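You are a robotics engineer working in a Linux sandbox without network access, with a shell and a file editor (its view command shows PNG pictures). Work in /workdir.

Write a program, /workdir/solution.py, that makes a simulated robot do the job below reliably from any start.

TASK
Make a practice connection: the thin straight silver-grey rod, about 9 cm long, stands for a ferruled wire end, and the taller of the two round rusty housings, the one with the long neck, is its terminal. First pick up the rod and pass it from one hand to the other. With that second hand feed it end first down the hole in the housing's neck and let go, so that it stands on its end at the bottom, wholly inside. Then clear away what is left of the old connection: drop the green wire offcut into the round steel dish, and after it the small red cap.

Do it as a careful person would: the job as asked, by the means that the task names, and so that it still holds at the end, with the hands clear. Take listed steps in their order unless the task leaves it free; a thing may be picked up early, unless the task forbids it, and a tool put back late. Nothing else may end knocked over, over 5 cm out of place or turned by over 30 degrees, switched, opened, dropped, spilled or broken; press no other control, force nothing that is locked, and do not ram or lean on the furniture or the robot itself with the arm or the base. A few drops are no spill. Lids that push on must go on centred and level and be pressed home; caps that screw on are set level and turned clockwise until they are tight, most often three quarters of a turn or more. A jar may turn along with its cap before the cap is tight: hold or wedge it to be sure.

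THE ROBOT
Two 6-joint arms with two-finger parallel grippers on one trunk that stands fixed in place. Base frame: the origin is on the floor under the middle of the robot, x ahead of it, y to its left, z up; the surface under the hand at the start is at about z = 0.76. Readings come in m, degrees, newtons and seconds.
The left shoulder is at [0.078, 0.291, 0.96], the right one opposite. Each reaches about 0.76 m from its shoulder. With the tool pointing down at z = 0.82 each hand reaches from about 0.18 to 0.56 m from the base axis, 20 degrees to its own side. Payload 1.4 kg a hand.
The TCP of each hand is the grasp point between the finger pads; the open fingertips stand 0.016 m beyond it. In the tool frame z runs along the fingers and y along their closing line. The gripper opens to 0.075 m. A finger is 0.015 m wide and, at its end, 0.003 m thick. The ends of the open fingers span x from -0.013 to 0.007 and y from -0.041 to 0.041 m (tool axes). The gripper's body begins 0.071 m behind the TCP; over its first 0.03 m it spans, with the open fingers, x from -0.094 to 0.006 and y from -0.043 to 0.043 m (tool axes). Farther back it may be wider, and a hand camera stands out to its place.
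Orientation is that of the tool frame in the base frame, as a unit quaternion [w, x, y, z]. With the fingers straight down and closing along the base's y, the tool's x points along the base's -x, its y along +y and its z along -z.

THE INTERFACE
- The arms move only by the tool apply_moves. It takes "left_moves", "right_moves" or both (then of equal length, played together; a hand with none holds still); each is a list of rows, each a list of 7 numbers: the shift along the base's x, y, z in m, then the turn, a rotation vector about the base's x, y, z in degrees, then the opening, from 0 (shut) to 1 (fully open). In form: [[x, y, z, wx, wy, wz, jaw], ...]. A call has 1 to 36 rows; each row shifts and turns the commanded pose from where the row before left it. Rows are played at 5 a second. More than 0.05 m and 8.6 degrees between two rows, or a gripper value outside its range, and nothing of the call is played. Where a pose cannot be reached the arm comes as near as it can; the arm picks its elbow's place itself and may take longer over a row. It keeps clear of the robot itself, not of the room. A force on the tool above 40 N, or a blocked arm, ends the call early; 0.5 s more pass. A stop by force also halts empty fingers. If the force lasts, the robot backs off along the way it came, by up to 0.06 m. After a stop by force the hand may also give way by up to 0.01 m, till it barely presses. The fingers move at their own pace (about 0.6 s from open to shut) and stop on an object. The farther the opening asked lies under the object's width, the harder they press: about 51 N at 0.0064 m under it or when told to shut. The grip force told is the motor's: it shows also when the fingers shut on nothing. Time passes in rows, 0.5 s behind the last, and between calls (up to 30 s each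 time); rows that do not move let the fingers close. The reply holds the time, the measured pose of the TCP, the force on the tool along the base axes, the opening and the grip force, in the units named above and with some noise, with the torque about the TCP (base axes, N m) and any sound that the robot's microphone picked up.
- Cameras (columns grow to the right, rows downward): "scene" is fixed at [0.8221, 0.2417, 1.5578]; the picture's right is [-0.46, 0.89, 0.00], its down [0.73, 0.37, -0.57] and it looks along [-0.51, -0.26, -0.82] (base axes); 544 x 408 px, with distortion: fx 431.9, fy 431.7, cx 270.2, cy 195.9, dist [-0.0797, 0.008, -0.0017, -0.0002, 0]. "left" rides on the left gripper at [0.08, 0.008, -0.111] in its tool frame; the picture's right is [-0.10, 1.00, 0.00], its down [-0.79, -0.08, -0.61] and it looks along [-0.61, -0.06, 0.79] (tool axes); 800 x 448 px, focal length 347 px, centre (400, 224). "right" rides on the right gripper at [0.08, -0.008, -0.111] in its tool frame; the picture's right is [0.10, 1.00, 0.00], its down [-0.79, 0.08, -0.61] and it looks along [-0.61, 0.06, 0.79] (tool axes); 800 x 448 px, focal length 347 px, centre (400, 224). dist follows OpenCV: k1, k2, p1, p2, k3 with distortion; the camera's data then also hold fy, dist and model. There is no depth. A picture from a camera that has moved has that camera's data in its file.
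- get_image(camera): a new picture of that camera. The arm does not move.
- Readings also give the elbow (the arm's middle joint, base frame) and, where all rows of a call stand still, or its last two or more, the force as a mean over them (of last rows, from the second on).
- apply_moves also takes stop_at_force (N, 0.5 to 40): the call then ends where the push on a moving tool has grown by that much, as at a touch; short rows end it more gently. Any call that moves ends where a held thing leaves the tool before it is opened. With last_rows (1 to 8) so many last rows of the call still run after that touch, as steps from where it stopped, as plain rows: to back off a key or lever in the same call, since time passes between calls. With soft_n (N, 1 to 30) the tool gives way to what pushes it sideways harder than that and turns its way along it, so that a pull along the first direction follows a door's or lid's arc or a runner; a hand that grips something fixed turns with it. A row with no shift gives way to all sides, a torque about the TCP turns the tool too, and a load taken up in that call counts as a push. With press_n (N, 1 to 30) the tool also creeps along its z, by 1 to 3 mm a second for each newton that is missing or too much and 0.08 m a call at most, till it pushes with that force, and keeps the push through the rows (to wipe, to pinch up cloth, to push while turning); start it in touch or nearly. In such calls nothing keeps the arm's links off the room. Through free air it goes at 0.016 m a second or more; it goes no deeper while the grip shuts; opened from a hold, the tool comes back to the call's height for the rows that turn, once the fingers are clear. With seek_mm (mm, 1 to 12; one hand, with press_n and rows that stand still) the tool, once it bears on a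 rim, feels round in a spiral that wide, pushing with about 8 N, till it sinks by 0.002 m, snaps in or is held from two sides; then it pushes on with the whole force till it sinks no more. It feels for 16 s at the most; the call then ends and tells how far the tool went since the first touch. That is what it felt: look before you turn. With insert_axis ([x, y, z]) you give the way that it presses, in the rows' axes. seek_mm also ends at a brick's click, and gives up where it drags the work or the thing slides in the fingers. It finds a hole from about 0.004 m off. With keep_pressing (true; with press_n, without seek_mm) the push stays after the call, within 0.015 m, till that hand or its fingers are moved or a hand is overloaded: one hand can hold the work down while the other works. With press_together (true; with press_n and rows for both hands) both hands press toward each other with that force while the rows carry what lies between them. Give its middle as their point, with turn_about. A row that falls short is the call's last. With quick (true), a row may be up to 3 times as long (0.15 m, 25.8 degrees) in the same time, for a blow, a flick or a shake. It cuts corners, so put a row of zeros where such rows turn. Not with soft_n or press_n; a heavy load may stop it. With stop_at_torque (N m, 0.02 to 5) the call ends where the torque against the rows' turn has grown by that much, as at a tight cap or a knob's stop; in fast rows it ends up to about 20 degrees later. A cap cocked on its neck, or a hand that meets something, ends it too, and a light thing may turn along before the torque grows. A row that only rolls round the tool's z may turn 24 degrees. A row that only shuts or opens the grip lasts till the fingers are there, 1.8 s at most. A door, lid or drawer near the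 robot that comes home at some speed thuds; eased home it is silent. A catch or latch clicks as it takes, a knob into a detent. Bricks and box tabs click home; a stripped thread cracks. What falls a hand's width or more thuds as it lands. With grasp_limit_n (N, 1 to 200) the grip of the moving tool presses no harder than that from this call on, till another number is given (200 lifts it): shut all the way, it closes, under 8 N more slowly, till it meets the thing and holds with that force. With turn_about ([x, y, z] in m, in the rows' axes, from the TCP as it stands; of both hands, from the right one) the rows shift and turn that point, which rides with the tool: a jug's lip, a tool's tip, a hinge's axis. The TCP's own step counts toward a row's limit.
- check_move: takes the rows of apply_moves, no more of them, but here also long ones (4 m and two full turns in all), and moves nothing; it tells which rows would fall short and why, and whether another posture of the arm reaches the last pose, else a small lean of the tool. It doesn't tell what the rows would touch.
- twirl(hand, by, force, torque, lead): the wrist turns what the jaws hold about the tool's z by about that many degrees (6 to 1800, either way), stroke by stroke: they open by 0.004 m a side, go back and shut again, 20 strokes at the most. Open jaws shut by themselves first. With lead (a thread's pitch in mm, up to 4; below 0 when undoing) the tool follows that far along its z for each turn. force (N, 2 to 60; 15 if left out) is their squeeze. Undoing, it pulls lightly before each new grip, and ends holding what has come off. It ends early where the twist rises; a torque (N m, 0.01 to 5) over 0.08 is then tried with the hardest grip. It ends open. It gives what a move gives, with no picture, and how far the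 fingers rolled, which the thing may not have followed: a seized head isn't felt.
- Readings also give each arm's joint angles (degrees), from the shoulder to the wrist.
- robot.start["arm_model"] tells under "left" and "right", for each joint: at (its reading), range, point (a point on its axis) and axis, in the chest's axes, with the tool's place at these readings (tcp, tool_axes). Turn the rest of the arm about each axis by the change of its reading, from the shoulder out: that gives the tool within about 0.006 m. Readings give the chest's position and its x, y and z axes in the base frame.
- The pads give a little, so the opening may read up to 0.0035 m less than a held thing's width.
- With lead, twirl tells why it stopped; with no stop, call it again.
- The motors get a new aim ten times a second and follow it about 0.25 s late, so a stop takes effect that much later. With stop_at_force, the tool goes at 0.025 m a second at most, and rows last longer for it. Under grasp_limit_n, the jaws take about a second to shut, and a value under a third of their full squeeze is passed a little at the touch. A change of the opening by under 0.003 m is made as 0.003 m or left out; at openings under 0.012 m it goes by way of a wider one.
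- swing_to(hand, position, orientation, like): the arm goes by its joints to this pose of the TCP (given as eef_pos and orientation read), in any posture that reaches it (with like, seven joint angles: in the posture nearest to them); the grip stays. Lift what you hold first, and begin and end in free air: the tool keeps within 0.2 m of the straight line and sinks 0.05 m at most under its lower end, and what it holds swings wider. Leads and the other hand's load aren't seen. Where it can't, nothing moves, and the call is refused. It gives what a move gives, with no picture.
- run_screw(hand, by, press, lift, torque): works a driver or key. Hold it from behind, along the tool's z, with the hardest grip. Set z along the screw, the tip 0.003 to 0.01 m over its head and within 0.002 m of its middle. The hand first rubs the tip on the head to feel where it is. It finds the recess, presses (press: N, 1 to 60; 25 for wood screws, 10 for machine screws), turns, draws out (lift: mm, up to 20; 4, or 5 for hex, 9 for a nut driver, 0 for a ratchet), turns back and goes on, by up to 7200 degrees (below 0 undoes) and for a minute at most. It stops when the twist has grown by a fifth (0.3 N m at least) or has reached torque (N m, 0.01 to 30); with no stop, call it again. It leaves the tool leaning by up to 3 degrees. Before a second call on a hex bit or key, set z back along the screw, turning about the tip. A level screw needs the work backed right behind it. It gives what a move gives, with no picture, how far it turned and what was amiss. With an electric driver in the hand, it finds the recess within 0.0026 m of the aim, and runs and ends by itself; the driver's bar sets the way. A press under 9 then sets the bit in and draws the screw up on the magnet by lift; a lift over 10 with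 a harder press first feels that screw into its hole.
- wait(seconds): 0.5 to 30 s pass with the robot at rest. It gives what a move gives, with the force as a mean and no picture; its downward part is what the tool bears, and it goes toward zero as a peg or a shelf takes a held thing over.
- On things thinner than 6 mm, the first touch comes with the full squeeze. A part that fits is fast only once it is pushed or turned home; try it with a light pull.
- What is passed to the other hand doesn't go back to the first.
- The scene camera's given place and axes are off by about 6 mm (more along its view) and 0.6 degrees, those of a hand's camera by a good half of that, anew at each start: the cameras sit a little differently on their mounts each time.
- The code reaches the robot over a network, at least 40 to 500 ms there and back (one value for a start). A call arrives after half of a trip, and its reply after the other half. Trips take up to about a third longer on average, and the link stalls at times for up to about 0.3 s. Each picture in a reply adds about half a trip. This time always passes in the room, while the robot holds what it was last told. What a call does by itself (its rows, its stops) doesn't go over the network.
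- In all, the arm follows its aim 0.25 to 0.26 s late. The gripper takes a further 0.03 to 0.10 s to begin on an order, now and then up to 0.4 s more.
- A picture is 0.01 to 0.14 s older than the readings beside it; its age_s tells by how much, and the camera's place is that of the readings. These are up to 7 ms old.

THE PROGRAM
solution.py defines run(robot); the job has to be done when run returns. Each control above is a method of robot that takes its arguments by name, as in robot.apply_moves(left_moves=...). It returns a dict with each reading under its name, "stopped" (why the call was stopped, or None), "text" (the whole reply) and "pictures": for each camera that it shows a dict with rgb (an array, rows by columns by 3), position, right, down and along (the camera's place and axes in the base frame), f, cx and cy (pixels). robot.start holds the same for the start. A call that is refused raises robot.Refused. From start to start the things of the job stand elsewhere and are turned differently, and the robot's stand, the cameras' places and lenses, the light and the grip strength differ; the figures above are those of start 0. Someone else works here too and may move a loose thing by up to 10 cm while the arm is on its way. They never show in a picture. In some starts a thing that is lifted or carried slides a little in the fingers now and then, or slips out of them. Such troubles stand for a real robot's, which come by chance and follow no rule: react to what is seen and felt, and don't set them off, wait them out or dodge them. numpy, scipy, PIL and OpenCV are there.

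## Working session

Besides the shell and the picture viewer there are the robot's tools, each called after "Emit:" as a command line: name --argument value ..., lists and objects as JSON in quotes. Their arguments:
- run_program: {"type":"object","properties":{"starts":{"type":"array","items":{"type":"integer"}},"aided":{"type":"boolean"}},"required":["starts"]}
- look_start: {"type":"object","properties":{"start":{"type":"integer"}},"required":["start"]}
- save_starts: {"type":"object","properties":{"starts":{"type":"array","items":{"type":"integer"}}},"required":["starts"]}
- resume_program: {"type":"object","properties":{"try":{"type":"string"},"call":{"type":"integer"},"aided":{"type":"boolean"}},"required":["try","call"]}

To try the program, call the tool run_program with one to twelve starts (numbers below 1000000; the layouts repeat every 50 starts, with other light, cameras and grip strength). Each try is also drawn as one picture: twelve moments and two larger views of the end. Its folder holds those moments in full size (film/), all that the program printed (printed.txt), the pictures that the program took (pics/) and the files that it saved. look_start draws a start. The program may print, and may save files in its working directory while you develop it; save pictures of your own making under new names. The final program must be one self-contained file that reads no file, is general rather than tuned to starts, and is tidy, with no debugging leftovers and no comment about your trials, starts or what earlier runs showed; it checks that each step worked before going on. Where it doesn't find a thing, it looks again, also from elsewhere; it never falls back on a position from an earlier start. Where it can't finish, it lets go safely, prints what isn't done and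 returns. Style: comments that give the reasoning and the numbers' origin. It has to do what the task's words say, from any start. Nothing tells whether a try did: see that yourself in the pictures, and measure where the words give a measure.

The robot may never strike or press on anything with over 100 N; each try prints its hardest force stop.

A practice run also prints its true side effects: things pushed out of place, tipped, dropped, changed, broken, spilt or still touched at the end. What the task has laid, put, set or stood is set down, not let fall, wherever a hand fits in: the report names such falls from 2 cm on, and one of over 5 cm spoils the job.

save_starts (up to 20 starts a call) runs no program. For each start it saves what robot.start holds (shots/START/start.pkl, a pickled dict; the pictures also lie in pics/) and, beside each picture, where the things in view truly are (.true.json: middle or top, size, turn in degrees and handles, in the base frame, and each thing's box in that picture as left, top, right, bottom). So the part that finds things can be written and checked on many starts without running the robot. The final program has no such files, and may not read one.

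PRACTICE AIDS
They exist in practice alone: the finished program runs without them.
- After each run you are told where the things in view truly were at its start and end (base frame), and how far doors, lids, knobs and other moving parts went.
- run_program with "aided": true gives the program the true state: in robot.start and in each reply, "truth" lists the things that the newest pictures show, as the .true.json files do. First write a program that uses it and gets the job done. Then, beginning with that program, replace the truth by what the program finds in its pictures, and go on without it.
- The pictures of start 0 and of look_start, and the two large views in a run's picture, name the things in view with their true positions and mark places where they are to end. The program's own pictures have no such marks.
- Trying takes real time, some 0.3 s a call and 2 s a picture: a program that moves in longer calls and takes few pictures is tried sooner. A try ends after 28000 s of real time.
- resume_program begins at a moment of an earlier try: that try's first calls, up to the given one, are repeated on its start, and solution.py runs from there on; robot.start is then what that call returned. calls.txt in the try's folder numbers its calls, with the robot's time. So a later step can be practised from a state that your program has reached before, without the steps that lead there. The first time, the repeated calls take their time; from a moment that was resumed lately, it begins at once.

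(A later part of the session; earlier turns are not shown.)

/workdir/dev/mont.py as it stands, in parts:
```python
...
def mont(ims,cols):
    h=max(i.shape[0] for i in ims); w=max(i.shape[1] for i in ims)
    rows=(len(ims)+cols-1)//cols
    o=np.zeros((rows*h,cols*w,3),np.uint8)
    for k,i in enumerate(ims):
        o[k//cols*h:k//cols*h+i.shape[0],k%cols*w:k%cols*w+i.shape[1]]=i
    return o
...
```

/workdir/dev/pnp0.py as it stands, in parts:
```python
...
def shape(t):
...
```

```bash
cd /workdir; cat > dev/kin.py <<'E'
import numpy as np, pickle
from scipy.spatial.transform import Rotation as Ro
UP=np.array([0,0,1.])
def quat(q): return Ro.from_quat([q[1],q[2],q[3],q[0]]).as_matrix()
def rot(v): return Ro.from_rotvec(v).as_matrix()
def rv(R): return Ro.from_matrix(R).as_rotvec()
def frame(heading,tilt,side=0):
    h=np.radians(heading)
    return rot([0,0,h])@rot([np.radians(side),0,0])@rot([0,np.pi-np.radians(tilt),0])
class Arm:
    def __init__(s,name,start):
        s.name=name; s.s=1 if name=='left' else -1
        m=start['arm_model'][name]; P=np.array(m['point'])+start['chest position']; A=np.array(m['axis'])
        s.lim=np.radians(np.delete(m['range'],2,0)); q=np.radians(np.delete(m['at'],2))
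        s.base=np.array([P[0,0],P[0,1],P[1,2]]); s.off=np.linalg.norm((P[1]-P[0])[:2])
        s.l1=np.linalg.norm(P[3]-P[1]); s.l2=np.linalg.norm(P[4]-P[3])
        W=P[5]+A[5]*((P[6]-P[5])@A[5]); s.l3=np.linalg.norm(W-P[4])
        f=P[4]-P[3]; s.bend=q[1]+q[2]-np.arctan2(np.linalg.norm(f[:2]),f[2])
        s.w=np.array(m['tool_axes'])@(np.array(m['tcp'])+start['chest position']-W)
    def fk(s,q,links=False):
        a=-s.s*q[0]; e=np.array([np.cos(a),np.sin(a),0]); n=np.cross(UP,e)
        d=lambda t:np.sin(t)*e+np.cos(t)*UP
        sh=s.base+s.off*e; el=sh+s.l1*d(q[1]); wr=el+s.l2*d(q[1]+q[2]-s.bend); dd=d(q[1]+q[2]+q[3]); W=wr+s.l3*dd
        R=np.c_[np.cross(n,dd),n,dd]@rot([-s.s*(q[4]-np.pi/2),0,0])@rot([0,0,-s.s*q[5]])
        return (W+R@s.w,R,(sh,el,wr,W)) if links else (W+R@s.w,R)
    def ik(s,p,R):
        W=p-R@s.w-s.base; a=np.arctan2(W[1],W[0]); e=np.array([np.cos(a),np.sin(a),0]); n=np.cross(UP,e)
        z=R[:,2]; b=np.arcsin(np.clip(-z@n,-1,1)); d=(z+n*np.sin(b))/np.cos(b)
        phi=np.arctan2(d@e,d[2])%(2*np.pi)
        g=np.arctan2(R[:,0]@(n*np.cos(b)+d*np.sin(b)),R[:,0]@np.cross(n,d))
        v=W-s.l3*d; r=v@e-s.off; D=np.hypot(r,v[2])
        c=(D*D-s.l1**2-s.l2**2)/(2*s.l1*s.l2)
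        if abs(c)>1: return None,-1
        k=np.arccos(c); q2=np.arctan2(r,v[2])-np.arctan2(s.l2*np.sin(k),s.l1+s.l2*c); q3=k+s.bend
        q=np.array([-s.s*a,q2,q3,phi-q2-q3,np.pi/2-s.s*b,-s.s*g])
        return q,np.degrees(min((q-s.lim[:,0]).min(),(s.lim[:,1]-q).min(),k))
class Bot:
    def __init__(s,robot):
        s.r=robot; s.st=robot.start; s.arm={h:Arm(h,robot.start) for h in('left','right')}
        s.cmd={h:s.pose(h) for h in s.arm}; s.jaw={h:1. for h in s.arm}; s.log=[]
    def pose(s,h): return np.array(s.st[h+'_eef_pos']),quat(s.st[h+'_orientation'])
    def q(s,h): return np.radians(np.delete(s.st[h+'_joint angles'],2))
    def play(s,h,poses,**kw):
        rows=[]
        for p,R in poses:
            p0,R0=s.cmd[h]; rows.append([*(p-p0),*np.degrees(rv(R@R0.T)),s.jaw[h]]); s.cmd[h]=(p,R)
        for i in range(0,len(rows),36):
            s.st=s.r.apply_moves(**{h+'_moves':np.array(rows[i:i+36]).tolist()},**kw)
            if s.st['stopped']: print('STOP',s.st['text']); return False
        return True
    def joint(s,h,p,R):
        A=s.arm[h]; q0,_=A.ik(*s.cmd[h]); q1,m=A.ik(p,R); assert m>0,(m,q1)
        n=int(max(abs(q1-q0).max()/.09,np.linalg.norm(p-s.cmd[h][0])/.025,np.linalg.norm(rv(R@s.cmd[h][1].T))/.09))+1
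        return s.play(h,[A.fk(q0+(q1-q0)*t) for t in np.arange(1,n+1)/n]+[(p,R)])
    def line(s,h,p,R=None,step=.025,**kw):
        p0,R0=s.cmd[h]; R=R0 if R is None else R; w=rv(R@R0.T)
        n=int(max(np.linalg.norm(p-p0)/step,np.linalg.norm(w)/.11))+1
        return s.play(h,[(p0+(p-p0)*t,rot(w*t)@R0) for t in np.arange(1,n+1)/n],**kw)
    def grip(s,h,j,**kw): s.jaw[h]=j; s.play(h,[s.cmd[h]],**kw)
    def snap(s,c,tag=''):
        r=s.r.get_image(camera=c); s.log.append(dict(cam=c,tag=tag,pic=r['pictures'][c],st={k:v for k,v in s.st.items() if k not in('pictures',)},cmd=dict(s.cmd),truth=r.get('truth')))
        return r['pictures'][c]
    def save(s): pickle.dump(dict(log=s.log,start=s.r.start),open('log.pkl','wb'))
E
cat > /tmp/t.py <<'E'
import sys; sys.path.insert(0,'/workdir/dev')
from kin import *
for s in (0,1,7):
  d=pickle.load(open(f'/workdir/shots/{s}/start.pkl','rb'))
  for h in('left','right'):
    A=Arm(h,d); q=np.radians(np.delete(d[h+'_joint angles'],2)); p,R=A.fk(q)
    print(A.base,A.off,A.l1,A.l2,A.l3,np.degrees(A.bend),A.w)
    print(p-d[h+'_eef_pos'],np.degrees(rv(R@quat(d[h+'_orientation']).T)),np.degrees(A.ik(p,R)[0]-q).round(3))
print(frame(0,0).round(2),frame(0,30).round(2))
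E
python3 /tmp/t.py
cat > solution.py <<'E'
import sys; sys.path.insert(0,'/workdir/dev')
from kin import *
def run(robot):
    b=Bot(robot); rng=np.random.default_rng(1)
    b.snap('scene')
    for h,s in(('left',1),('right',-1)):
        b.grip(h,0.05); b.snap(h,'start')
    for h,s in(('left',1),('right',-1)):
        b.joint(h,np.array([.28,s*.36,1.0]),frame(0,0))
    for h,s in(('left',1),('right',-1)):
        n=0
        while n<14:
            p=np.array([rng.uniform(.27,.42),s*rng.uniform(-.05,.3),rng.uniform(.9,1.0)])
            R=frame(-s*25+rng.uniform(-100,100),rng.uniform(-30,20),rng.uniform(-20,20))
            q,m=b.arm[h].ik(p,R)
            if m<6 or p[1]*s<0.02: continue
            n+=1
            b.joint(h,p,R); b.snap(h,'a')
            if n%3==0:
                for d in([.02,0,0],[-.02,0,0],[0,.02,0],[0,-.02,0]):
                    b.line(h,b.cmd[h][0]+d); b.snap(h,'small')
        b.joint(h,np.array([.28,s*.36,1.0]),frame(0,0))
    b.save()
E
```

```text
[0.0602 0.3    0.96  ] 0.01994818287463799 0.26405141544782523 0.25219314027149903 0.07397633139336018 13.747530063829243 [4.39417151e-02 5.95336098e-05 1.66288350e-01]
[-4.42168099e-05  6.62106457e-05 -7.78312351e-05] [0.03450177 0.04341915 0.01474131] [-0.  0.  0. -0.  0. -0.]
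[ 0.0602 -0.3     0.96  ] 0.020019240744843434 0.26394668022159334 0.25226287875944015 0.07396845228434835 13.773039077580753 [4.40112154e-02 2.41670494e-05 1.66345097e-01]
[ 0.00041309  0.00010987 -0.00015193] [ 0.08302059 -0.03351287 -0.02899887] [ 0. -0.  0. -0.  0.  0.]
[0.0599 0.2999 0.9601] 0.020012496096189485 0.264031664767694 0.2523201934051256 0.07405851581138317 13.761831991596289 [4.39388699e-02 2.06334807e-06 1.66346099e-01]
[-2.20278169e-04 -1.68377855e-04  2.44540770e-05] [-0.05337467  0.05292141  0.02815229] [ 0. -0.  0.  0.  0.  0.]
[ 0.0599 -0.3001  0.9601] 0.019981241202688092 0.26401929853705763 0.25221280697062154 0.0740022237140159 13.755536468385102 [4.39865298e-02 1.86394993e-05 1.66320063e-01]
[ 1.14453069e-04  4.10140883e-04 -2.59813135e-05] [-0.00364187  0.02569518  0.14115032] [0. 0. 0. 0. 0. 0.]
[0.0601 0.3002 0.9601] 0.019961963831246664 0.2640028219546146 0.25223778463981167 0.07392287480470276 13.74886848926255 [ 4.39865188e-02 -7.78378466e-06  1.66352297e-01]
[ 0.00016813 -0.00019389  0.00013185] [-0.03673821  0.03888198  0.0150825 ] [-0.  0.  0. -0.  0. -0.]
[ 0.0601 -0.2998  0.9601] 0.01999049774267765 0.26400337119059664 0.25227891311007344 0.07393014011113834 13.74810050739491 [4.40733532e-02 4.26433864e-06 1.66359097e-01]
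[ 3.06715131e-05  5.60352061e-05 -2.54455416e-04] [ 0.01672098 -0.00062754  0.02761559] [ 0. -0. -0.  0.  0. -0.]
[[-1.  0.  0.]
 [ 0.  1.  0.]
 [-0.  0. -1.]] [[-0.87  0.    0.5 ]
 [ 0.    1.    0.  ]
 [-0.5   0.   -0.87]]
```

Emit:
run_program --starts '[0,11]' --aided true

```text
start 0: the program ran to its end; ended at 202 s after 129 calls; force stops 0; side effects: none; picture: runs/004_start0/film.png
truly, at the start (base frame, m): welding rod stub middle [0.424, -0.209, 0.762], turned 68.0 degrees; green wire offcut middle [0.567, 0.207, 0.762], turned -87.0 degrees; steel parts dish middle [0.367, 0.185, 0.781], turned -6.0 degrees; red thread cap middle [0.376, -0.052, 0.768], turned 113.0 degrees; nut middle [0.325, 0.169, 0.778], turned -6.0 degrees; nut middle [0.387, 0.183, 0.778], turned -6.0 degrees; tall bearing housing middle [0.56, 0.0, 0.819], turned -90.0 degrees; yellow cold chisel middle [0.621, -0.185, 0.771], turned 62.0 degrees
truly, at the end (base frame, m): welding rod stub middle [0.424, -0.209, 0.762], turned 68.0 degrees; tall housing bush top [0.56, 0.0, 0.76], turned -115.0 degrees; green wire offcut middle [0.567, 0.207, 0.762], turned -87.0 degrees; steel parts dish middle [0.367, 0.185, 0.781], turned -6.0 degrees; red thread cap middle [0.376, -0.052, 0.768], turned 113.0 degrees; nut middle [0.325, 0.169, 0.778], turned -6.0 degrees; nut middle [0.387, 0.183, 0.778], turned -6.0 degrees; lattice gate middle [0.476, -0.636, 1.183], turned to 0.0 degrees (shut 32.0, open -35.0); slatted gate leaf middle [0.364, -0.691, 1.186], turned to 0.0 degrees (shut 0.0, open 170.0); short bearing housing middle [0.605, 0.411, 0.794], turned -43.0 degrees; swarf crumb middle [0.615, -0.509, 0.762], turned 10.0 degrees; yellow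 cold chisel middle [0.621, -0.185, 0.771], turned 62.0 degrees; rusty wire offcut middle [0.611, -0.535, 0.761], turned -112.0 degrees; brass slug middle [0.653, -0.301, 0.761], turned -90.0 degrees
truly, parts that move: lattice gate turns from 32 (shut) to -35 (open) degrees: 0 at the start, 0 to 0 on the way, 0 at the end; slatted gate leaf turns from 0 (shut) to 170 (open) degrees: 0 at the start, 0 to 0 on the way, 0 at the end

start 11: the program ran to its end; ended at 223 s after 129 calls; force stops 0; side effects: none; picture: runs/004_start11/film.png
truly, at the start (base frame, m): welding rod stub middle [0.409, -0.189, 0.762], turned 150.0 degrees; green wire offcut middle [0.642, 0.122, 0.762], turned -3.0 degrees; steel parts dish middle [0.4, 0.1, 0.781], turned -90.0 degrees; red thread cap middle [0.43, -0.089, 0.768], turned 56.0 degrees; nut middle [0.38, 0.14, 0.778], turned -90.0 degrees; nut middle [0.4, 0.08, 0.778], turned -90.0 degrees; tall bearing housing middle [0.56, 0.0, 0.819], turned -90.0 degrees; yellow cold chisel middle [0.621, -0.185, 0.771], turned 62.0 degrees
truly, at the end (base frame, m): welding rod stub middle [0.409, -0.189, 0.762], turned 150.0 degrees; tall housing bush top [0.56, 0.0, 0.76], turned -115.0 degrees; green wire offcut middle [0.642, 0.122, 0.762], turned -3.0 degrees; steel parts dish middle [0.4, 0.1, 0.781], turned -90.0 degrees; red thread cap middle [0.43, -0.089, 0.768], turned 56.0 degrees; nut middle [0.38, 0.14, 0.778], turned -90.0 degrees; nut middle [0.4, 0.08, 0.778], turned -90.0 degrees; lattice gate middle [0.476, -0.636, 1.183], turned to 0.0 degrees (shut 32.0, open -35.0); slatted gate leaf middle [0.364, -0.691, 1.186], turned to 0.0 degrees (shut 0.0, open 170.0); short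 bearing housing middle [0.605, 0.411, 0.794], turned -43.0 degrees; swarf crumb middle [0.615, -0.509, 0.762], turned 10.0 degrees; yellow cold chisel middle [0.621, -0.185, 0.771], turned 62.0 degrees; rusty wire offcut middle [0.611, -0.535, 0.761], turned -112.0 degrees; swarf crumb middle [0.605, -0.56, 0.762], turned 60.0 degrees
truly, parts that move: lattice gate turns from 32 (shut) to -35 (open) degrees: 0 at the start, 0 to 0 on the way, 0 at the end; slatted gate leaf turns from 0 (shut) to 170 (open) degrees: 0 at the start, 0 to 0 on the way, 0 at the end
```

```bash
cd /workdir; cat runs/004_start0/printed.txt | head; ls runs/004_start0/pics/*.png | wc -l; cat > /tmp/t.py <<'E'
import sys; sys.path.insert(0,'/workdir/dev')
from kin import *; from mont import mont; import cv2
L=pickle.load(open('/workdir/runs/004_start0/log.pkl','rb'))['log']
ims=[cv2.resize(l['pic']['rgb'][...,::-1],None,fx=.5,fy=.5,interpolation=cv2.INTER_AREA) for l in L if l['tag']=='a']
cv2.imwrite('/workdir/view/a.png',mont(ims[::2][:12],3))
for l in L[1:22]:
    h=l['cam']; p,R=l['cmd'][h]; st=l['st']
    print(l['tag'],((st[h+'_eef_pos']-p)*1e3).round(1),np.degrees(rv(quat(st[h+'_orientation'])@R.T)).round(1),st[h+'_ft_force'],st[h+'_torque'])
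E
python3 /tmp/t.py
```

```text
66
start [0.2 0.4 0. ] [0.  0.  0.1] [0.1, 0.0, 0.8] [-0.02, 0.01, -0.03]
start [0.1 0.  0. ] [0. 0. 0.] [-0.7, -0.1, 0.0] [0.0, -0.01, -0.01]
a [-0.9  1.2  2.4] [ 0.6 -0.  -0.2] [-0.7, -0.2, 0.5] [0.07, 0.04, -0.02]
a [-1.   0.4  1.8] [-0.3 -0.   0.4] [-3.9, 1.8, -1.1] [-0.02, 0.03, 0.01]
a [ 0.8 -0.1  1.1] [-0.5  0.1 -0.3] [-0.9, 3.3, -1.0] [-0.05, 0.03, -0.03]
small [-2.4 -0.9  0.7] [-0.6  0.1 -0. ] [-3.8, 5.8, -2.4] [-0.07, 0.01, 0.07]
small [ 0.8 -0.8 -5.7] [ 0.5  0.8 -0.2] [3.5, -3.6, 1.2] [-0.04, 0.1, -0.03]
small [-0.9 -3.1 -3. ] [ 0.1  0.6 -0.1] [2.4, -6.6, 2.4] [0.02, 0.03, 0.05]
small [-0.7  1.7  0.7] [-0.4  0.1 -0.1] [-4.7, 7.9, -3.0] [-0.08, 0.03, 0.0]
a [-0.1 -0.3  1.8] [-0.5 -0.3  0.2] [-5.4, 2.4, -0.4] [0.02, 0.02, 0.02]
a [1.2 0.8 0.8] [0.5 0.1 0.4] [2.1, -3.1, 1.2] [0.08, 0.0, 0.02]
a [-0.5  0.1 -0.4] [ 0.4 -0.4 -0.6] [-1.9, -0.3, -0.7] [0.05, -0.07, -0.03]
small [-1.8  0.5 -0.4] [ 0.5 -0.3 -0. ] [-2.7, -0.4, -2.3] [0.08, -0.03, 0.02]
small [ 3.1  1.8 -1.1] [ 0.4 -0.2 -0. ] [3.6, -0.5, 0.4] [0.06, 0.0, -0.02]
small [ 1.3 -0.6 -0.9] [ 0.2 -0.1  0.1] [0.5, -1.1, 0.3] [0.05, -0.01, 0.04]
small [-0.5  2.2 -2. ] [ 0.4  0.2 -0.1] [4.4, 1.0, 1.5] [0.07, -0.01, -0.07]
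a [-1.9  1.7  0. ] [-0.1  0.4  0.4] [-1.4, 0.9, -0.7] [-0.06, 0.08, 0.0]
a [ 0.8 -1.6 -0.7] [-0.1 -0.1 -0.4] [3.1, -0.8, 1.5] [-0.02, 0.02, -0.01]
a [-0.9 -0.1  2.2] [-0.8 -0.1  0.3] [-3.2, 3.6, -0.9] [-0.08, 0.02, 0.03]
small [-1.9 -2.   2.3] [-0.6 -0.1 -0.1] [-6.1, 6.1, -0.7] [-0.08, 0.0, 0.03]
small [ 0.8 -0.2 -7.5] [ 0.5  1.  -0.2] [7.5, -7.9, 1.4] [0.04, 0.09, -0.07]
```

View /workdir/view/a.png

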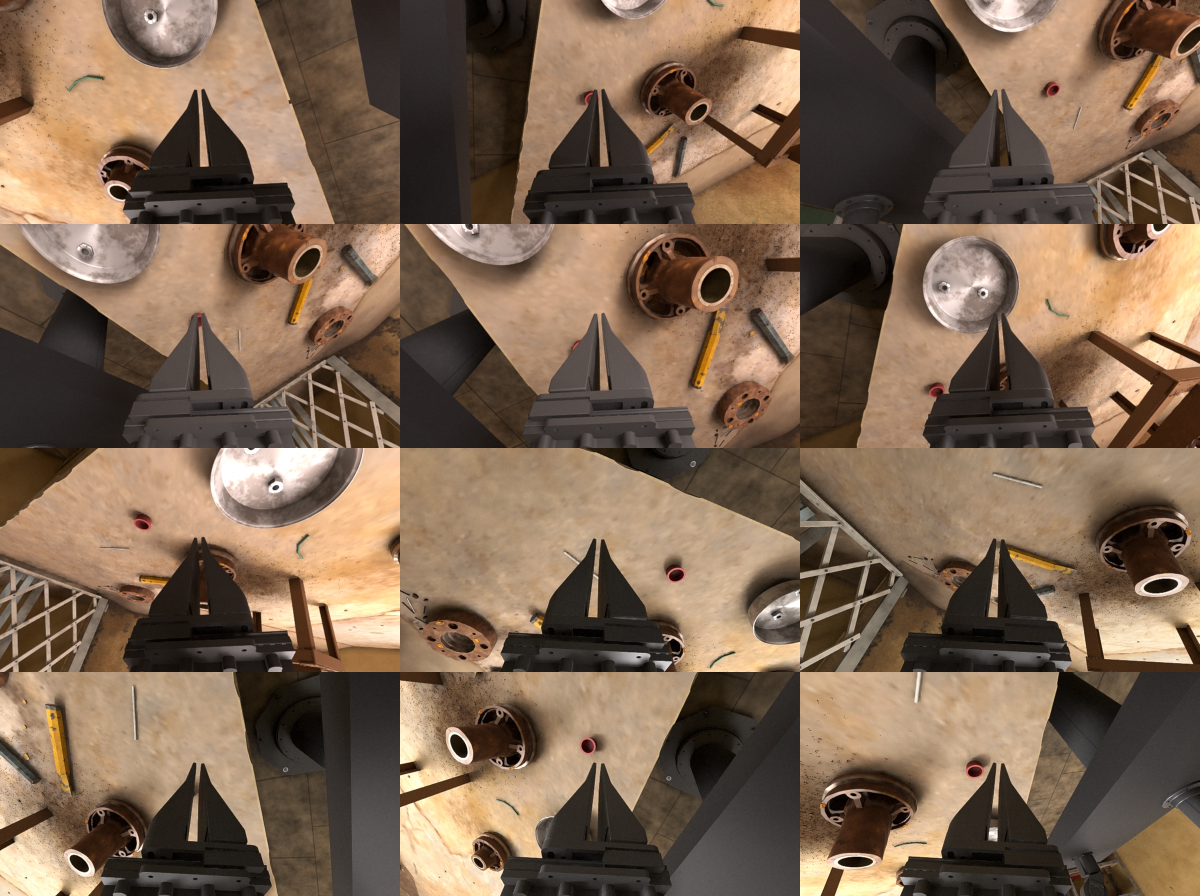

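```bash
cd /workdir; cat > dev/ba.py <<'E'
import sys; sys.path.insert(0,'/workdir/dev')
from kin import *; import cv2
from scipy.optimize import least_squares
from scipy.sparse import lil_matrix
X0,X1,Y0,Y1,RES=.2,.8,-.5,.5,.001
gx,gy=np.meshgrid(np.arange(X0,X1,RES),np.arange(Y0,Y1,RES),indexing='ij')
G=np.stack([gx,gy,np.full_like(gx,.76)],-1)
def proj(p,C,R,P):
    q=(P-C)@R; z=np.maximum(q[...,2:],1e-3); xy=q[...,:2]/z
    if 'dist' in p:
        k=p['dist']; r2=np.minimum((xy**2).sum(-1,keepdims=True),2); x,y=xy[...,:1],xy[...,1:]
        xy=xy*(1+k[0]*r2+k[1]*r2**2)+np.concatenate([2*k[2]*x*y+k[3]*(r2+2*x*x),k[2]*(r2+2*y*y)+2*k[3]*x*y],-1)
    return xy*[p['f'],p.get('fy',p['f'])]+[p['cx']-OFF,p['cy']-OFF],z[...,0]
OFF=0.5
def ortho(p,C,R):
    uv,z=proj(p,C,R,G); uv=uv.astype(np.float32); rgb=p['rgb']
    f=rgb.astype(np.float32)+1; s=cv2.GaussianBlur(f,(0,0),1)
    ok=((s[...,0]>105)&(s[...,0]/s[...,2]>1.15)&(s[...,0]/s[...,2]<2.3)&(s[...,0]/s[...,1]<1.45)&(s[...,1]<248)).astype(np.uint8)
    ok=cv2.erode(ok,np.ones((7,7)),borderValue=0)
    im=cv2.remap(np.log(f).mean(2),uv[...,0],uv[...,1],cv2.INTER_LINEAR)
    m=cv2.remap(ok,uv[...,0],uv[...,1],cv2.INTER_NEAREST).astype(np.float32)
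    d=np.linalg.norm(G-C,axis=-1); m*=(d*d/(C[2]-.76)/p['f']<(.004 if 'dist' in p else .003))
    bl=lambda s:cv2.GaussianBlur(im*m,(0,0),s)/(cv2.GaussianBlur(m,(0,0),s)+1e-6)
    return (bl(1.5)-bl(7))*m,m
def match(a,b,rad,step=30,h=24):
    out=[]
    for i in range(h+rad,a[0].shape[0]-h-rad,step):
        for j in range(h+rad,a[0].shape[1]-h-rad,step):
            if a[1][i-h:i+h+1,j-h:j+h+1].mean()<.9 or b[1][i-h:i+h+1,j-h:j+h+1].mean()<.8: continue
            c=cv2.matchTemplate(b[0][i-h-rad:i+h+rad+1,j-h-rad:j+h+rad+1],a[0][i-h:i+h+1,j-h:j+h+1],cv2.TM_CCOEFF_NORMED)
            u,v=np.unravel_index(c.argmax(),c.shape)
            if c[u,v]<.55 or min(u,v)==0 or max(u,v)==2*rad: continue
            du=.5*(c[u-1,v]-c[u+1,v])/(c[u-1,v]-2*c[u,v]+c[u+1,v]); dv=.5*(c[u,v-1]-c[u,v+1])/(c[u,v-1]-2*c[u,v]+c[u,v+1])
            out.append([i,j,i+u-rad+du,j+v-rad+dv])
    return np.array(out).reshape(-1,4)
def solve(pics,passes=((45,.008),(14,.002),(5,.0007),(4,.0005)),verbose=True):
    N=len(pics); C0=np.array([p['position'] for p in pics]); R0=np.array([np.c_[p['right'],p['down'],p['along']] for p in pics])
    R0=Ro.from_matrix(R0).as_matrix(); x=np.zeros((N,6))
    for rad,sc in passes:
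        C=C0+x[:,3:]; R=rot(x[:,:3])@R0
        O=[ortho(p,c,r) for p,c,r in zip(pics,C,R)]
        sm=np.array([o[1][::10,::10].ravel() for o in O]); ov=sm@sm.T
        I=[];J=[];A=[];B=[]
        for i in range(N):
            js=[j for j in np.argsort(-ov[i]) if j!=i and ov[i,j]>100]; js=set(js[:2]+list(np.random.permutation(js)[:7])+[0])-{i}
            for j in js:
                m=match(O[i],O[j],rad,40 if rad>20 else 30)
                if len(m)<4: continue
                w=lambda u:np.c_[X0+u[:,0]*RES,Y0+u[:,1]*RES,np.full(len(u),.76)]
                A.append((w(m[:,:2])-C[i])@R[i]@R0[i].T); B.append((w(m[:,2:])-C[j])@R[j]@R0[j].T); I+=[i]*len(m); J+=[j]*len(m)
        A=np.concatenate(A);B=np.concatenate(B);I=np.array(I);J=np.array(J)
        sig=np.array([[.01]*3+[.005]*3 if 'dist' in p else [.04]*3+[.007]*3 for p in pics])
        for it in range(12):
            def hit(K,D):
                d=np.einsum('nij,nj->ni',rot(x[:,:3])[K],D); c=(C0+x[:,3:])[K]; t=(.76-c[:,2])/d[:,2]; v=d*t[:,None]
                Pm=np.zeros((len(K),2,3)); Pm[:,0,0]=Pm[:,1,1]=1; Pm[:,:,2]=-d[:,:2]/d[:,2:]
                S=np.cross(np.eye(3)[None],v[:,None]).transpose(0,2,1)
                return (c+v)[:,:2],np.concatenate([Pm@S,Pm],2)
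            a,Ja=hit(I,A); b,Jb=hit(J,B); r=a-b; s=sc*(1+4*.6**it); w=1/(1+(r**2).sum(1)/s**2)**2/sc**2*.2
            H=np.zeros((N,N,6,6)); g=np.zeros((N,6))
            for K1,J1 in((I,Ja),(J,-Jb)):
                np.add.at(g,K1,np.einsum('nki,nk,n->ni',J1,r,w))
                for K2,J2 in((I,Ja),(J,-Jb)): np.add.at(H,(K1,K2),np.einsum('nki,nkj,n->nij',J1,J2,w))
            H=H.transpose(0,2,1,3).reshape(6*N,6*N)+np.diag(1/sig.ravel()**2); g=(g+x/sig**2).ravel()
            dx=-np.linalg.solve(H,g).reshape(N,6); x[:,3:]+=dx[:,3:]; x[:,:3]=rv(rot(dx[:,:3])@rot(x[:,:3]))
        if verbose: print(rad,len(I),'median res mm',np.median(np.linalg.norm(r,axis=1))*1e3,flush=True)
    cnt=np.bincount(np.r_[I,J],np.tile(np.linalg.norm(r,axis=1)<.001,2),N)
    return C0+x[:,3:],rot(x[:,:3])@R0,cnt
if __name__=='__main__':
    d=sys.argv[1]; L=pickle.load(open(d+'/log.pkl','rb'))['log']; pics=[l['pic'] for l in L]
    C,R,cnt=solve(pics); pickle.dump((C,R,cnt),open(d+'/true.pkl','wb')); print(cnt)
    acc=0;w=0
    for p,c,r in zip(pics,C,R):
        o,m=ortho(p,c,r); acc=acc+o; w=w+m
    cv2.imwrite('/workdir/view/a.png',np.clip(128+1500*acc/(w+1e-3),0,255).astype(np.uint8))
E
(time python3 dev/ba.py runs/004_start11) > /tmp/o11 2>&1 & time python3 dev/ba.py runs/004_start0; wait; cat /tmp/o11
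```

```text
45 12230 median res mm 0.6119197525149616
14 23314 median res mm 0.2635633091263289
5 24455 median res mm 0.20314236221934429
4 24017 median res mm 0.19730885949240262
[4515. 1152. 1226.  486.  505.  565.  662.  767.  530.  772.  496.  405.
  663.  538.  617.  537.  530.  372.  585.  534.  534.  539.  402.  445.
  344.  695.  642.  716.  879.  484.  926.  589.  288.  982.  689.  876.
  514.  733.  616.  759.  498.  283.  651.  641.  724.  517.  823.  418.
  263.  599.  410.  464.  464.  526.  553.  383. 1478. 1077. 1204.  783.
 1286.  609.  411.]
45 10236 median res mm 0.800943539102292
14 19955 median res mm 0.27021531719742736
5 20037 median res mm 0.1723420462858224
4 21209 median res mm 0.16531710788189544
[4458. 1149. 1062.  551.  288.  309.  181.  224.  162.  326.  494.  494.
  429.  261.  509.  383.  359.  353.  614.  501.  560.  435.  321.  635.
  330.  791.  706.  804.  927.  676.  847.  497.  329.  673. 1007.  913.
  627.  627.  705.  812.  441.  413.  369.  536.  570.  309.  538.  368.
  228.  458.  424.  388.  378.  416.  521.  611. 1365. 1132. 1080.  852.
 1017.  526.  385.]

real	1m1.203s
user	0m58.682s
sys	0m1.890s
real	1m5.891s
user	2m1.958s
sys	0m3.863s
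```

View /workdir/view/a.png

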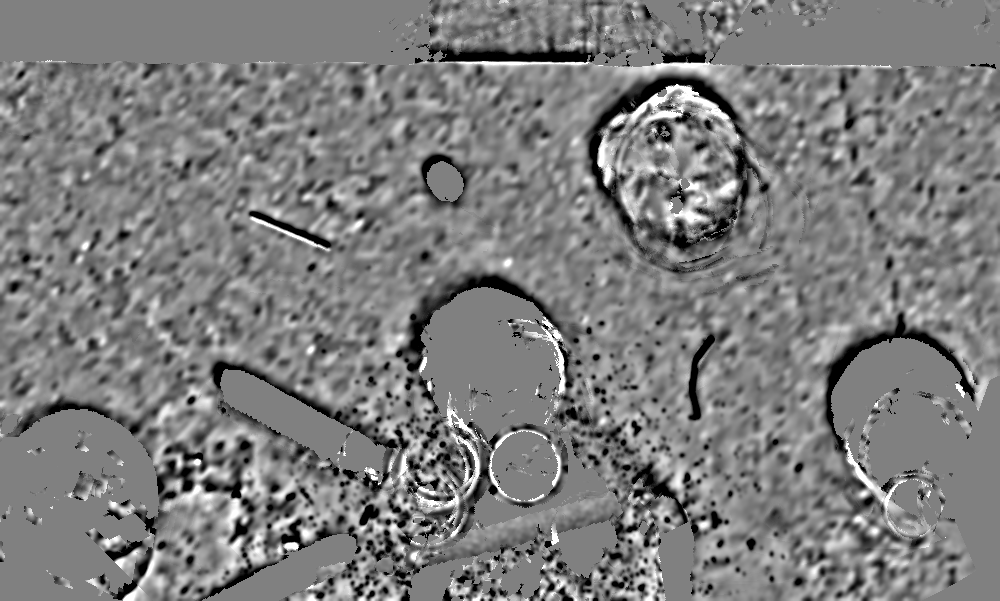

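```bash
cd /workdir; cat > dev/err.py <<'E'
import sys; sys.path.insert(0,'/workdir/dev')
from kin import *
np.set_printoptions(linewidth=200,suppress=True)
d=sys.argv[1]; D=pickle.load(open(d+'/log.pkl','rb')); L=D['log']; C,R,cnt=pickle.load(open(d+'/true.pkl','rb'))
arm={h:Arm(h,D['start']) for h in('left','right')}
for l,c,r in zip(L,C,R):
    h=l['cam']; p=l['pic']; Rc=Ro.from_matrix(np.c_[p['right'],p['down'],p['along']]).as_matrix()
    if h=='scene': print(c-p['position'],np.degrees(rv(r@Rc.T))); continue
    if h not in sys.argv[2]: continue
    tp=np.array(l['st'][h+'_eef_pos']); tR=quat(l['st'][h+'_orientation']); dR=r@Rc.T
    P=c+dR@(tp-p['position']); Q=dR@tR
    q0=arm[h].ik(tp,tR)[0]; q1=arm[h].ik(P,Q)[0]; qc=arm[h].ik(*l['cmd'][h])[0]
    print(h[0],l['tag'][0],'q',np.degrees(q0).round(0),'dp',((P-tp)*1e3).round(1),'dr_tool',np.degrees(tR.T@rv(dR)).round(1),'dq',np.degrees(q1-q0).round(1),'lag',np.degrees(q0-qc).round(1))
E
python3 dev/err.py runs/004_start0 left; python3 dev/err.py runs/004_start11 right
```

```text
[ 0.00512493 -0.0064081  -0.00728729] [ 0.56962332 -0.01298171 -0.97728968]
l s q [27.  9. 91. 79. 90. 27.] dp [ 6.2 -6.9  2.9] dr_tool [ 1.5 -2.  -2. ] dq [ 0.2 -0.5 -0.4 -1.6 -0.3  2.2] lag [-0.1 -0.   0.  -0.   0.   0. ]
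l a q [-11.  15. 106.  65.  77.  52.] dp [11.2  0.4  5. ] dr_tool [ 2.7 -1.  -1.5] dq [-0.3 -0.7 -0.6 -1.5 -0.8  1.9] lag [ 0.1 -0.4 -0.3  0.6  0.6 -0.1]
l a q [ 35.  25.  78.  74.  82. -84.] dp [ 6.7 -2.7  4.1] dr_tool [-2.2 -0.5 -1.9] dq [-0.4 -0.2 -0.6 -1.5 -0.3  1.9] lag [-0.1 -0.4  0.2 -0.  -0.2  0.4]
l a q [ 57.  28.  73.  80. 110. -11.] dp [ 0.4 -7.2 -1.4] dr_tool [-0.1 -1.9 -3. ] dq [ 0.2 -0.4  0.3 -1.9 -0.2  2.5] lag [-0.2 -0.4  0.2 -0.4 -0.4 -0.5]
l s q [ 55.  31.  70.  80. 110. -12.] dp [-1.  -8.1 -1.1] dr_tool [-0.2 -2.  -2.7] dq [ 0.5 -0.5  0.4 -2.  -0.2  2.5] lag [ 0.2 -0.6  0.6 -0.4 -0.4  0.2]
l s q [ 57.  30.  73.  80. 110. -11.] dp [ 0.3 -7.3 -1.8] dr_tool [-0.1 -1.9 -3. ] dq [ 0.2 -0.3  0.3 -1.9 -0.2  2.5] lag [-0.2  1.  -0.1 -0.2 -0.4 -0.4]
l s q [ 56.  25.  79.  78. 110. -12.] dp [-0.7 -8.1 -1.1] dr_tool [-0.2 -2.  -2.7] dq [ 0.5 -0.3  0.2 -1.8 -0.2  2.5] lag [ 0.2  0.9 -0.6  0.2 -0.5  0.1]
l s q [ 57.  28.  74.  80. 110. -10.] dp [ 0.4 -7.3 -1.3] dr_tool [-0.1 -1.9 -3. ] dq [ 0.2 -0.3  0.2 -1.9 -0.2  2.5] lag [-0.2 -0.8  0.9 -0.5 -0.3 -0.3]
l a q [ 31.  33.  76.  78. 118. -33.] dp [ 3.1 -8.3  0.3] dr_tool [-0.9 -2.3 -3.3] dq [ 0.4 -0.5 -0.2 -1.8 -0.5  2.6] lag [-0.1 -0.4  0.  -0.1 -0.3  0.1]
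l a q [ 48.  -8. 121.  54.  95. -65.] dp [ 3.6 -3.6  4.4] dr_tool [-1.8 -1.1 -2.3] dq [-0.3 -0.6 -0.3 -1.2 -0.3  1.8] lag [-0.2  0.5 -0.6  0.6  0.3  0.2]
l a q [  6.   4. 107.  75.  69.  72.] dp [10.2 -2.   5.2] dr_tool [ 2.6 -0.2 -0.9] dq [-0.2 -0.4 -0.9 -1.4 -0.5  1.7] lag [ 0.3 -0.2  0.1 -0.2  0.5 -0.3]
l s q [  6.   8. 103.  75.  69.  72.] dp [10.1 -2.   5.2] dr_tool [ 2.6 -0.2 -0.9] dq [-0.1 -0.4 -0.8 -1.5 -0.5  1.8] lag [ 0.2 -0.6  0.5 -0.2  0.5  0.3]
l s q [  6.   5. 106.  75.  69.  72.] dp [10.2 -1.8  5.2] dr_tool [ 2.6 -0.2 -1. ] dq [-0.2 -0.4 -0.8 -1.4 -0.5  1.8] lag [-0.2  0.5 -0.5 -0.1  0.4 -0.2]
l s q [  2.   5. 107.  76.  69.  68.] dp [10.7 -1.5  5. ] dr_tool [ 2.7 -0.4 -0.9] dq [-0.2 -0.4 -0.9 -1.5 -0.6  1.7] lag [ 0.2  0.2 -0.1 -0.3  0.1  0.3]
l s q [  6.   4. 107.  75.  69.  72.] dp [10.7 -0.7  4.9] dr_tool [ 2.6 -0.2 -1.2] dq [-0.4 -0.4 -0.8 -1.4 -0.5  1.7] lag [-0.3  0.1  0.2 -0.   0.4 -0.3]
l a q [ 36.  13.  97.  54.  88. -84.] dp [ 4.3 -1.9  5.7] dr_tool [-2.2 -0.7 -2. ] dq [-0.4 -0.7  0.  -1.5 -0.5  1.7] lag [-0.2 -0.3  0.2  0.3 -0.3  0.3]
l a q [ 23.   1. 113.  62.  90.  43.] dp [ 6.7 -6.6  4.5] dr_tool [ 2.1 -1.5 -1.8] dq [ 0.2 -0.8 -0.3 -1.5 -0.5  2.1] lag [ 0.2  0.2 -0.1 -0.3 -0.1 -0.2]
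l a q [ 48.  43.  62.  73. 110. -60.] dp [ 2.1 -4.1  0.8] dr_tool [-1.6 -1.2 -3. ] dq [-0.  -0.6  0.5 -2.  -0.2  2.2] lag [-0.1 -0.7  0.4 -0.3 -0.5  0.3]
l s q [ 47.  47.  55.  76. 110. -62.] dp [ 0.8 -6.1  1. ] dr_tool [-1.7 -1.3 -2.7] dq [ 0.3 -0.6  0.6 -2.1 -0.3  2.2] lag [ 0.2 -0.6  0.4 -0.3 -0.4  0.2]
l s q [ 48.  45.  61.  74. 110. -61.] dp [ 2.4 -4.1  0.3] dr_tool [-1.5 -1.1 -2.9] dq [-0.1 -0.4  0.4 -1.9 -0.2  2.1] lag [-0.2  1.2 -0.5  0.1 -0.4 -0.4]
l s q [ 47.  40.  68.  71. 110. -62.] dp [ 1.1 -6.2  1.2] dr_tool [-1.6 -1.2 -2.6] dq [ 0.3 -0.4  0.1 -1.7 -0.2  2.2] lag [ 0.3  0.9 -0.9  0.6 -0.4  0.3]
l s q [ 48.  43.  61.  74. 110. -61.] dp [ 2.1 -4.   0.8] dr_tool [-1.6 -1.3 -2.9] dq [-0.1 -0.7  0.7 -2.1 -0.3  2.2] lag [-0.1 -0.5 -0.5  0.3 -0.5 -0.2]
l a q [  3.  10. 107.  59.  77.  31.] dp [ 7.9 -2.7  5.6] dr_tool [ 1.8 -1.8 -1.2] dq [-0.1 -0.9 -0.2 -1.4 -0.6  1.7] lag [ 0.3  0.5 -0.1  0.1  0.6 -0.1]
l a q [ 33.  18.  94.  68. 110. -28.] dp [ 3.6 -6.3  1.6] dr_tool [-0.6 -2.3 -3.1] dq [ 0.1 -0.7 -0.1 -1.7 -0.5  2.4] lag [-0.2 -0.5  0.4 -0.1 -0.5  0.5]
l a q [  6.   2. 104.  76.  85. -47.] dp [ 8.6 -2.9  3.5] dr_tool [-1.6 -2.4 -1.8] dq [-0.1 -0.4 -0.7 -1.7 -0.6  1.9] lag [ 0.3  0.3 -0.2 -0.6  0.2  0.5]
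l s q [  5.   6. 100.  77.  86. -48.] dp [ 8.6 -3.1  3.6] dr_tool [-1.7 -2.3 -1.7] dq [-0.1 -0.4 -0.7 -1.6 -0.6  1.9] lag [ 0.3  0.   0.2 -0.2  0.4  0.4]
l s q [  5.   2. 104.  77.  86. -48.] dp [ 8.4 -2.9  3.5] dr_tool [-1.6 -2.3 -1.8] dq [-0.1 -0.5 -0.7 -1.6 -0.6  1.9] lag [-0.1  0.6 -0.5 -0.2  0.3 -0. ]
l s q [  1.   2. 104.  77.  86. -51.] dp [ 9.1 -2.5  3.4] dr_tool [-1.8 -2.3 -1.7] dq [-0.1 -0.4 -0.8 -1.7 -0.7  1.8] lag [ 0.2  0.5 -0.4 -0.1  0.3  0.3]
l s q [  5.   2. 104.  77.  86. -48.] dp [ 8.5 -1.7  3.4] dr_tool [-1.7 -2.3 -2. ] dq [-0.4 -0.4 -0.7 -1.6 -0.6  1.8] lag [-0.4  0.4 -0.3  0.3  0.3 -0.4]
l a q [ 28.   4. 118.  39.  83.   5.] dp [ 4.7 -2.5  6.2] dr_tool [ 0.4 -2.2 -1.7] dq [-0.4 -1.2  0.3 -1.3 -0.4  1.6] lag [-0.1 -0.5 -0.2  0.3  0.1 -0.2]
l a q [13. 28. 92. 63. 61. 66.] dp [ 7.8 -1.8  5.2] dr_tool [ 2.1 -0.6 -0.6] dq [-0.2 -0.7 -0.2 -1.4 -0.3  1.6] lag [ 0.1 -0.7  0.6 -0.2  0.6 -0.2]
[-0.01759511  0.02123736 -0.00392094] [-0.12473021  0.17000067  2.47647576]
r s q [27.  9. 86. 85. 90. 27.] dp [ 1.3  4.3 -2.5] dr_tool [-1.6 -2.2 -0.5] dq [ 0.4 -1.8  2.3 -3.2 -0.4 -0. ] lag [-0.  0. -0.  0.  0. -0.]
r a q [17. 23. 97. 71. 90.  3.] dp [ 6.1  4.1 -3.3] dr_tool [-0.4 -3.  -0.3] dq [ 0.2 -1.1  1.3 -3.2 -0.3 -0. ] lag [-0.2 -0.4  0.3  0.3 -0.2 -0.1]
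r a q [47. 17. 91. 64. 93. 44.] dp [-6.6  3.5 -1.8] dr_tool [-2.  -1.3 -0.3] dq [ 1.  -2.5  3.8 -3.6 -0.3  0.5] lag [-0.   0.7  0.   0.4 -0.3 -0.2]
r a q [ 18.  24.  80.  75. 103.  35.] dp [ 3.1 10.2 -1.7] dr_tool [-2.6 -2.1  0. ] dq [ 1.  -1.7  2.5 -3.9 -0.8  0.3] lag [ 0.2 -0.5  0.5 -0.2 -0.2  0.3]
r s q [ 17.  28.  73.  77. 103.  34.] dp [ 2.9 11.  -1.7] dr_tool [-2.5 -2.1  0. ] dq [ 1.1 -1.8  2.7 -3.9 -0.8  0.4] lag [ 0.3 -0.5  0.5  0.  -0.2  0.7]
r s q [ 18.  25.  79.  75. 103.  34.] dp [ 4.   8.5 -2.1] dr_tool [-2.4 -2.1  0.3] dq [ 0.7 -1.6  2.4 -3.8 -0.8  0.3] lag [-0.1  0.8 -0.1  0.1 -0.1  0.2]
r s q [ 21.  25.  77.  76. 103.  37.] dp [ 2.9  8.7 -1.9] dr_tool [-2.5 -2.   0.3] dq [ 0.8 -1.8  2.6 -3.9 -0.8  0.3] lag [-0.  -0.5  0.3  0.  -0.3  0.1]
r s q [ 18.  25.  79.  75. 103.  35.] dp [ 3.5 10.4 -2.2] dr_tool [-2.4 -2.1  0. ] dq [ 1.  -1.5  2.3 -3.7 -0.8  0.3] lag [ 0.4  1.  -0.2  0.2 -0.2  0.6]
r a q [ 15.  -2. 113.  74.  92. -65.] dp [ 8.5  1.3 -2.2] dr_tool [ 2.3 -1.8 -0.5] dq [-0.6 -0.8  0.7 -2.8 -0.6 -1.1] lag [ 0.2  0.4 -0.3 -0.2  0.3  0.4]
r a q [ 49.  23.  97.  71. 108. -16.] dp [-2.6  2.8 -5.3] dr_tool [ 0.8 -3.2  0.8] dq [ 0.6 -2.6  3.7 -4.4 -0.2  0.4] lag [-0.2 -0.6  0.7 -0.1 -0.5 -0.2]
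r a q [ 12.   2. 108.  50.  76. -82.] dp [2.9 3.8 1.8] dr_tool [ 1.5 -1.9 -1. ] dq [-0.4 -0.8  1.  -1.9 -1.8 -0.9] lag [ 0.4  0.5 -0.2  0.2  0.6  0.4]
r s q [ 11.   5. 105.  50.  76. -83.] dp [2.8 4.6 2.2] dr_tool [ 1.5 -1.8 -1. ] dq [-0.2 -0.8  1.  -1.9 -1.7 -0.7] lag [ 0.4 -0.7  1.  -0.2  0.7  0.5]
r s q [ 12.   2. 108.  49.  76. -83.] dp [3.7 2.3 1.8] dr_tool [ 1.5 -1.8 -0.7] dq [-0.6 -0.7  0.9 -1.8 -1.8 -0.9] lag [ 0.   0.5 -0.1 -0.2  0.5 -0. ]
r s q [ 15.   2. 108.  49.  77. -79.] dp [2.5 2.4 1.9] dr_tool [ 1.5 -1.9 -0.7] dq [-0.6 -0.9  1.2 -1.9 -1.8 -0.8] lag [-0.1 -0.1  0.4  0.4 -0.1 -0. ]
r s q [ 12.   2. 108.  49.  76. -82.] dp [3.4 4.2 2. ] dr_tool [ 1.4 -1.9 -1. ] dq [-0.3 -0.6  0.8 -1.8 -1.8 -0.8] lag [ 0.3  0.5 -0.1 -0.6  0.4  0.5]
r a q [ 57.  12. 104.  60. 113. -43.] dp [-5.9  1.1 -3.5] dr_tool [ 1.6 -2.5  0.6] dq [ 0.8 -2.9  3.9 -3.9 -0.5  0.3] lag [-0.1 -0.7  0.7 -0.4 -0.4 -0.3]
r a q [ 58.  12. 105.  58. 109. -42.] dp [-5.7  0.5 -3.1] dr_tool [ 1.4 -2.4  0.4] dq [ 0.7 -2.9  3.9 -3.7 -0.5  0.2] lag [-0.1 -0.  -0.1  0.1  0.4 -0.1]
r a q [ 23.  29.  86.  75.  75. -63.] dp [ 3.3  3.2 -2.3] dr_tool [ 1.8 -1.  -1.1] dq [ 0.3 -1.2  1.7 -2.8 -0.1 -0.3] lag [ 0.  -0.8  0.8 -0.7  0.4  0.5]
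r s q [ 22.  33.  79.  78.  75. -65.] dp [ 2.8  4.1 -2.3] dr_tool [ 1.8 -1.  -1.2] dq [ 0.4 -1.2  2.  -3.  -0.1 -0.2] lag [ 0.3 -0.9  0.9 -0.6  0.3  0.5]
r s q [ 22.  30.  85.  76.  75. -64.] dp [ 4.3  1.9 -2.4] dr_tool [ 1.8 -0.9 -0.9] dq [ 0.  -0.9  1.5 -2.6 -0.  -0.3] lag [-0.4  0.7 -0.2  0.   0.3 -0.2]
r s q [ 25.  30.  84.  76.  74. -61.] dp [ 2.9  1.5 -2.4] dr_tool [ 1.7 -1.  -0.9] dq [ 0.  -1.3  2.  -2.8 -0.  -0.3] lag [-0.1 -0.8  0.9 -0.3  0.3 -0. ]
r s q [ 23.  30.  85.  76.  74. -63.] dp [ 3.   3.6 -2.1] dr_tool [ 1.7 -0.9 -1.1] dq [ 0.3 -1.   1.5 -2.6 -0.1 -0.3] lag [ 0.2  0.6 -0.  -0.2 -0.2  0.5]
r a q [ -2.  12. 117.  45.  59.  65.] dp [5.  2.9 3.2] dr_tool [-1.2  0.4 -1.6] dq [ 0.3  0.2 -0.7 -0.8 -0.8 -0.7] lag [ 0.3  0.5 -0.3  0.3  0.5 -0.2]
r a q [ 24.  18. 103.  66. 119. -46.] dp [ 5.2  5.  -3.9] dr_tool [ 2.2 -2.9  1.4] dq [ 0.2 -1.6  2.  -4.4 -0.7 -0.3] lag [-0.  -0.5  0.6 -0.5 -0.2  0.4]
r a q [29. 23. 85. 81. 87.  4.] dp [ 1.6  3.8 -3.6] dr_tool [-0.2 -2.8 -0.4] dq [ 0.4 -1.8  2.6 -3.6 -0.1  0.2] lag [-0.  -0.5  0.4 -0.2  0.5 -0.3]
r s q [28. 27. 79. 83. 87.  3.] dp [ 0.2  5.7 -3.5] dr_tool [-0.2 -2.8 -0.7] dq [ 0.8 -2.   2.9 -3.7 -0.1  0.3] lag [ 0.5 -0.6  0.4 -0.1  0.3  0.3]
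r s q [29. 24. 84. 81. 87.  4.] dp [ 1.6  3.6 -3.7] dr_tool [-0.1 -2.7 -0.4] dq [ 0.4 -1.8  2.5 -3.5 -0.   0.2] lag [-0.3  0.9 -0.6  0.3  0.4 -0.5]
r s q [32. 25. 81. 82. 86.  6.] dp [ 0.5  3.9 -3.9] dr_tool [-0.3 -2.7 -0.5] dq [ 0.5 -2.   3.  -3.7 -0.   0.2] lag [-0.1 -0.6  0.2  0.   0.3 -0.4]
r s q [30. 24. 84. 81. 86.  4.] dp [ 0.4  5.3 -3.8] dr_tool [-0.2 -2.7 -0.7] dq [ 0.8 -1.8  2.6 -3.5 -0.1  0.2] lag [ 0.5  0.9 -0.3  0.1  0.1  0.3]
r a q [18. 29. 70. 81. 79. 81.] dp [0.9 8.2 0.5] dr_tool [-2.   0.  -1.1] dq [ 1.  -1.2  1.7 -2.8 -0.3  0.3] lag [ 0.1 -0.5  0.4  0.   0.2 -0.3]
r a q [ 45.  35.  67.  80.  86. -69.] dp [-4.7  2.5 -2.3] dr_tool [ 1.8 -0.8 -0.4] dq [ 0.7 -2.6  4.5 -3.9 -0.1  0.4] lag [-0.4 -0.8  0.5 -0.4 -0.3  0.1]
```

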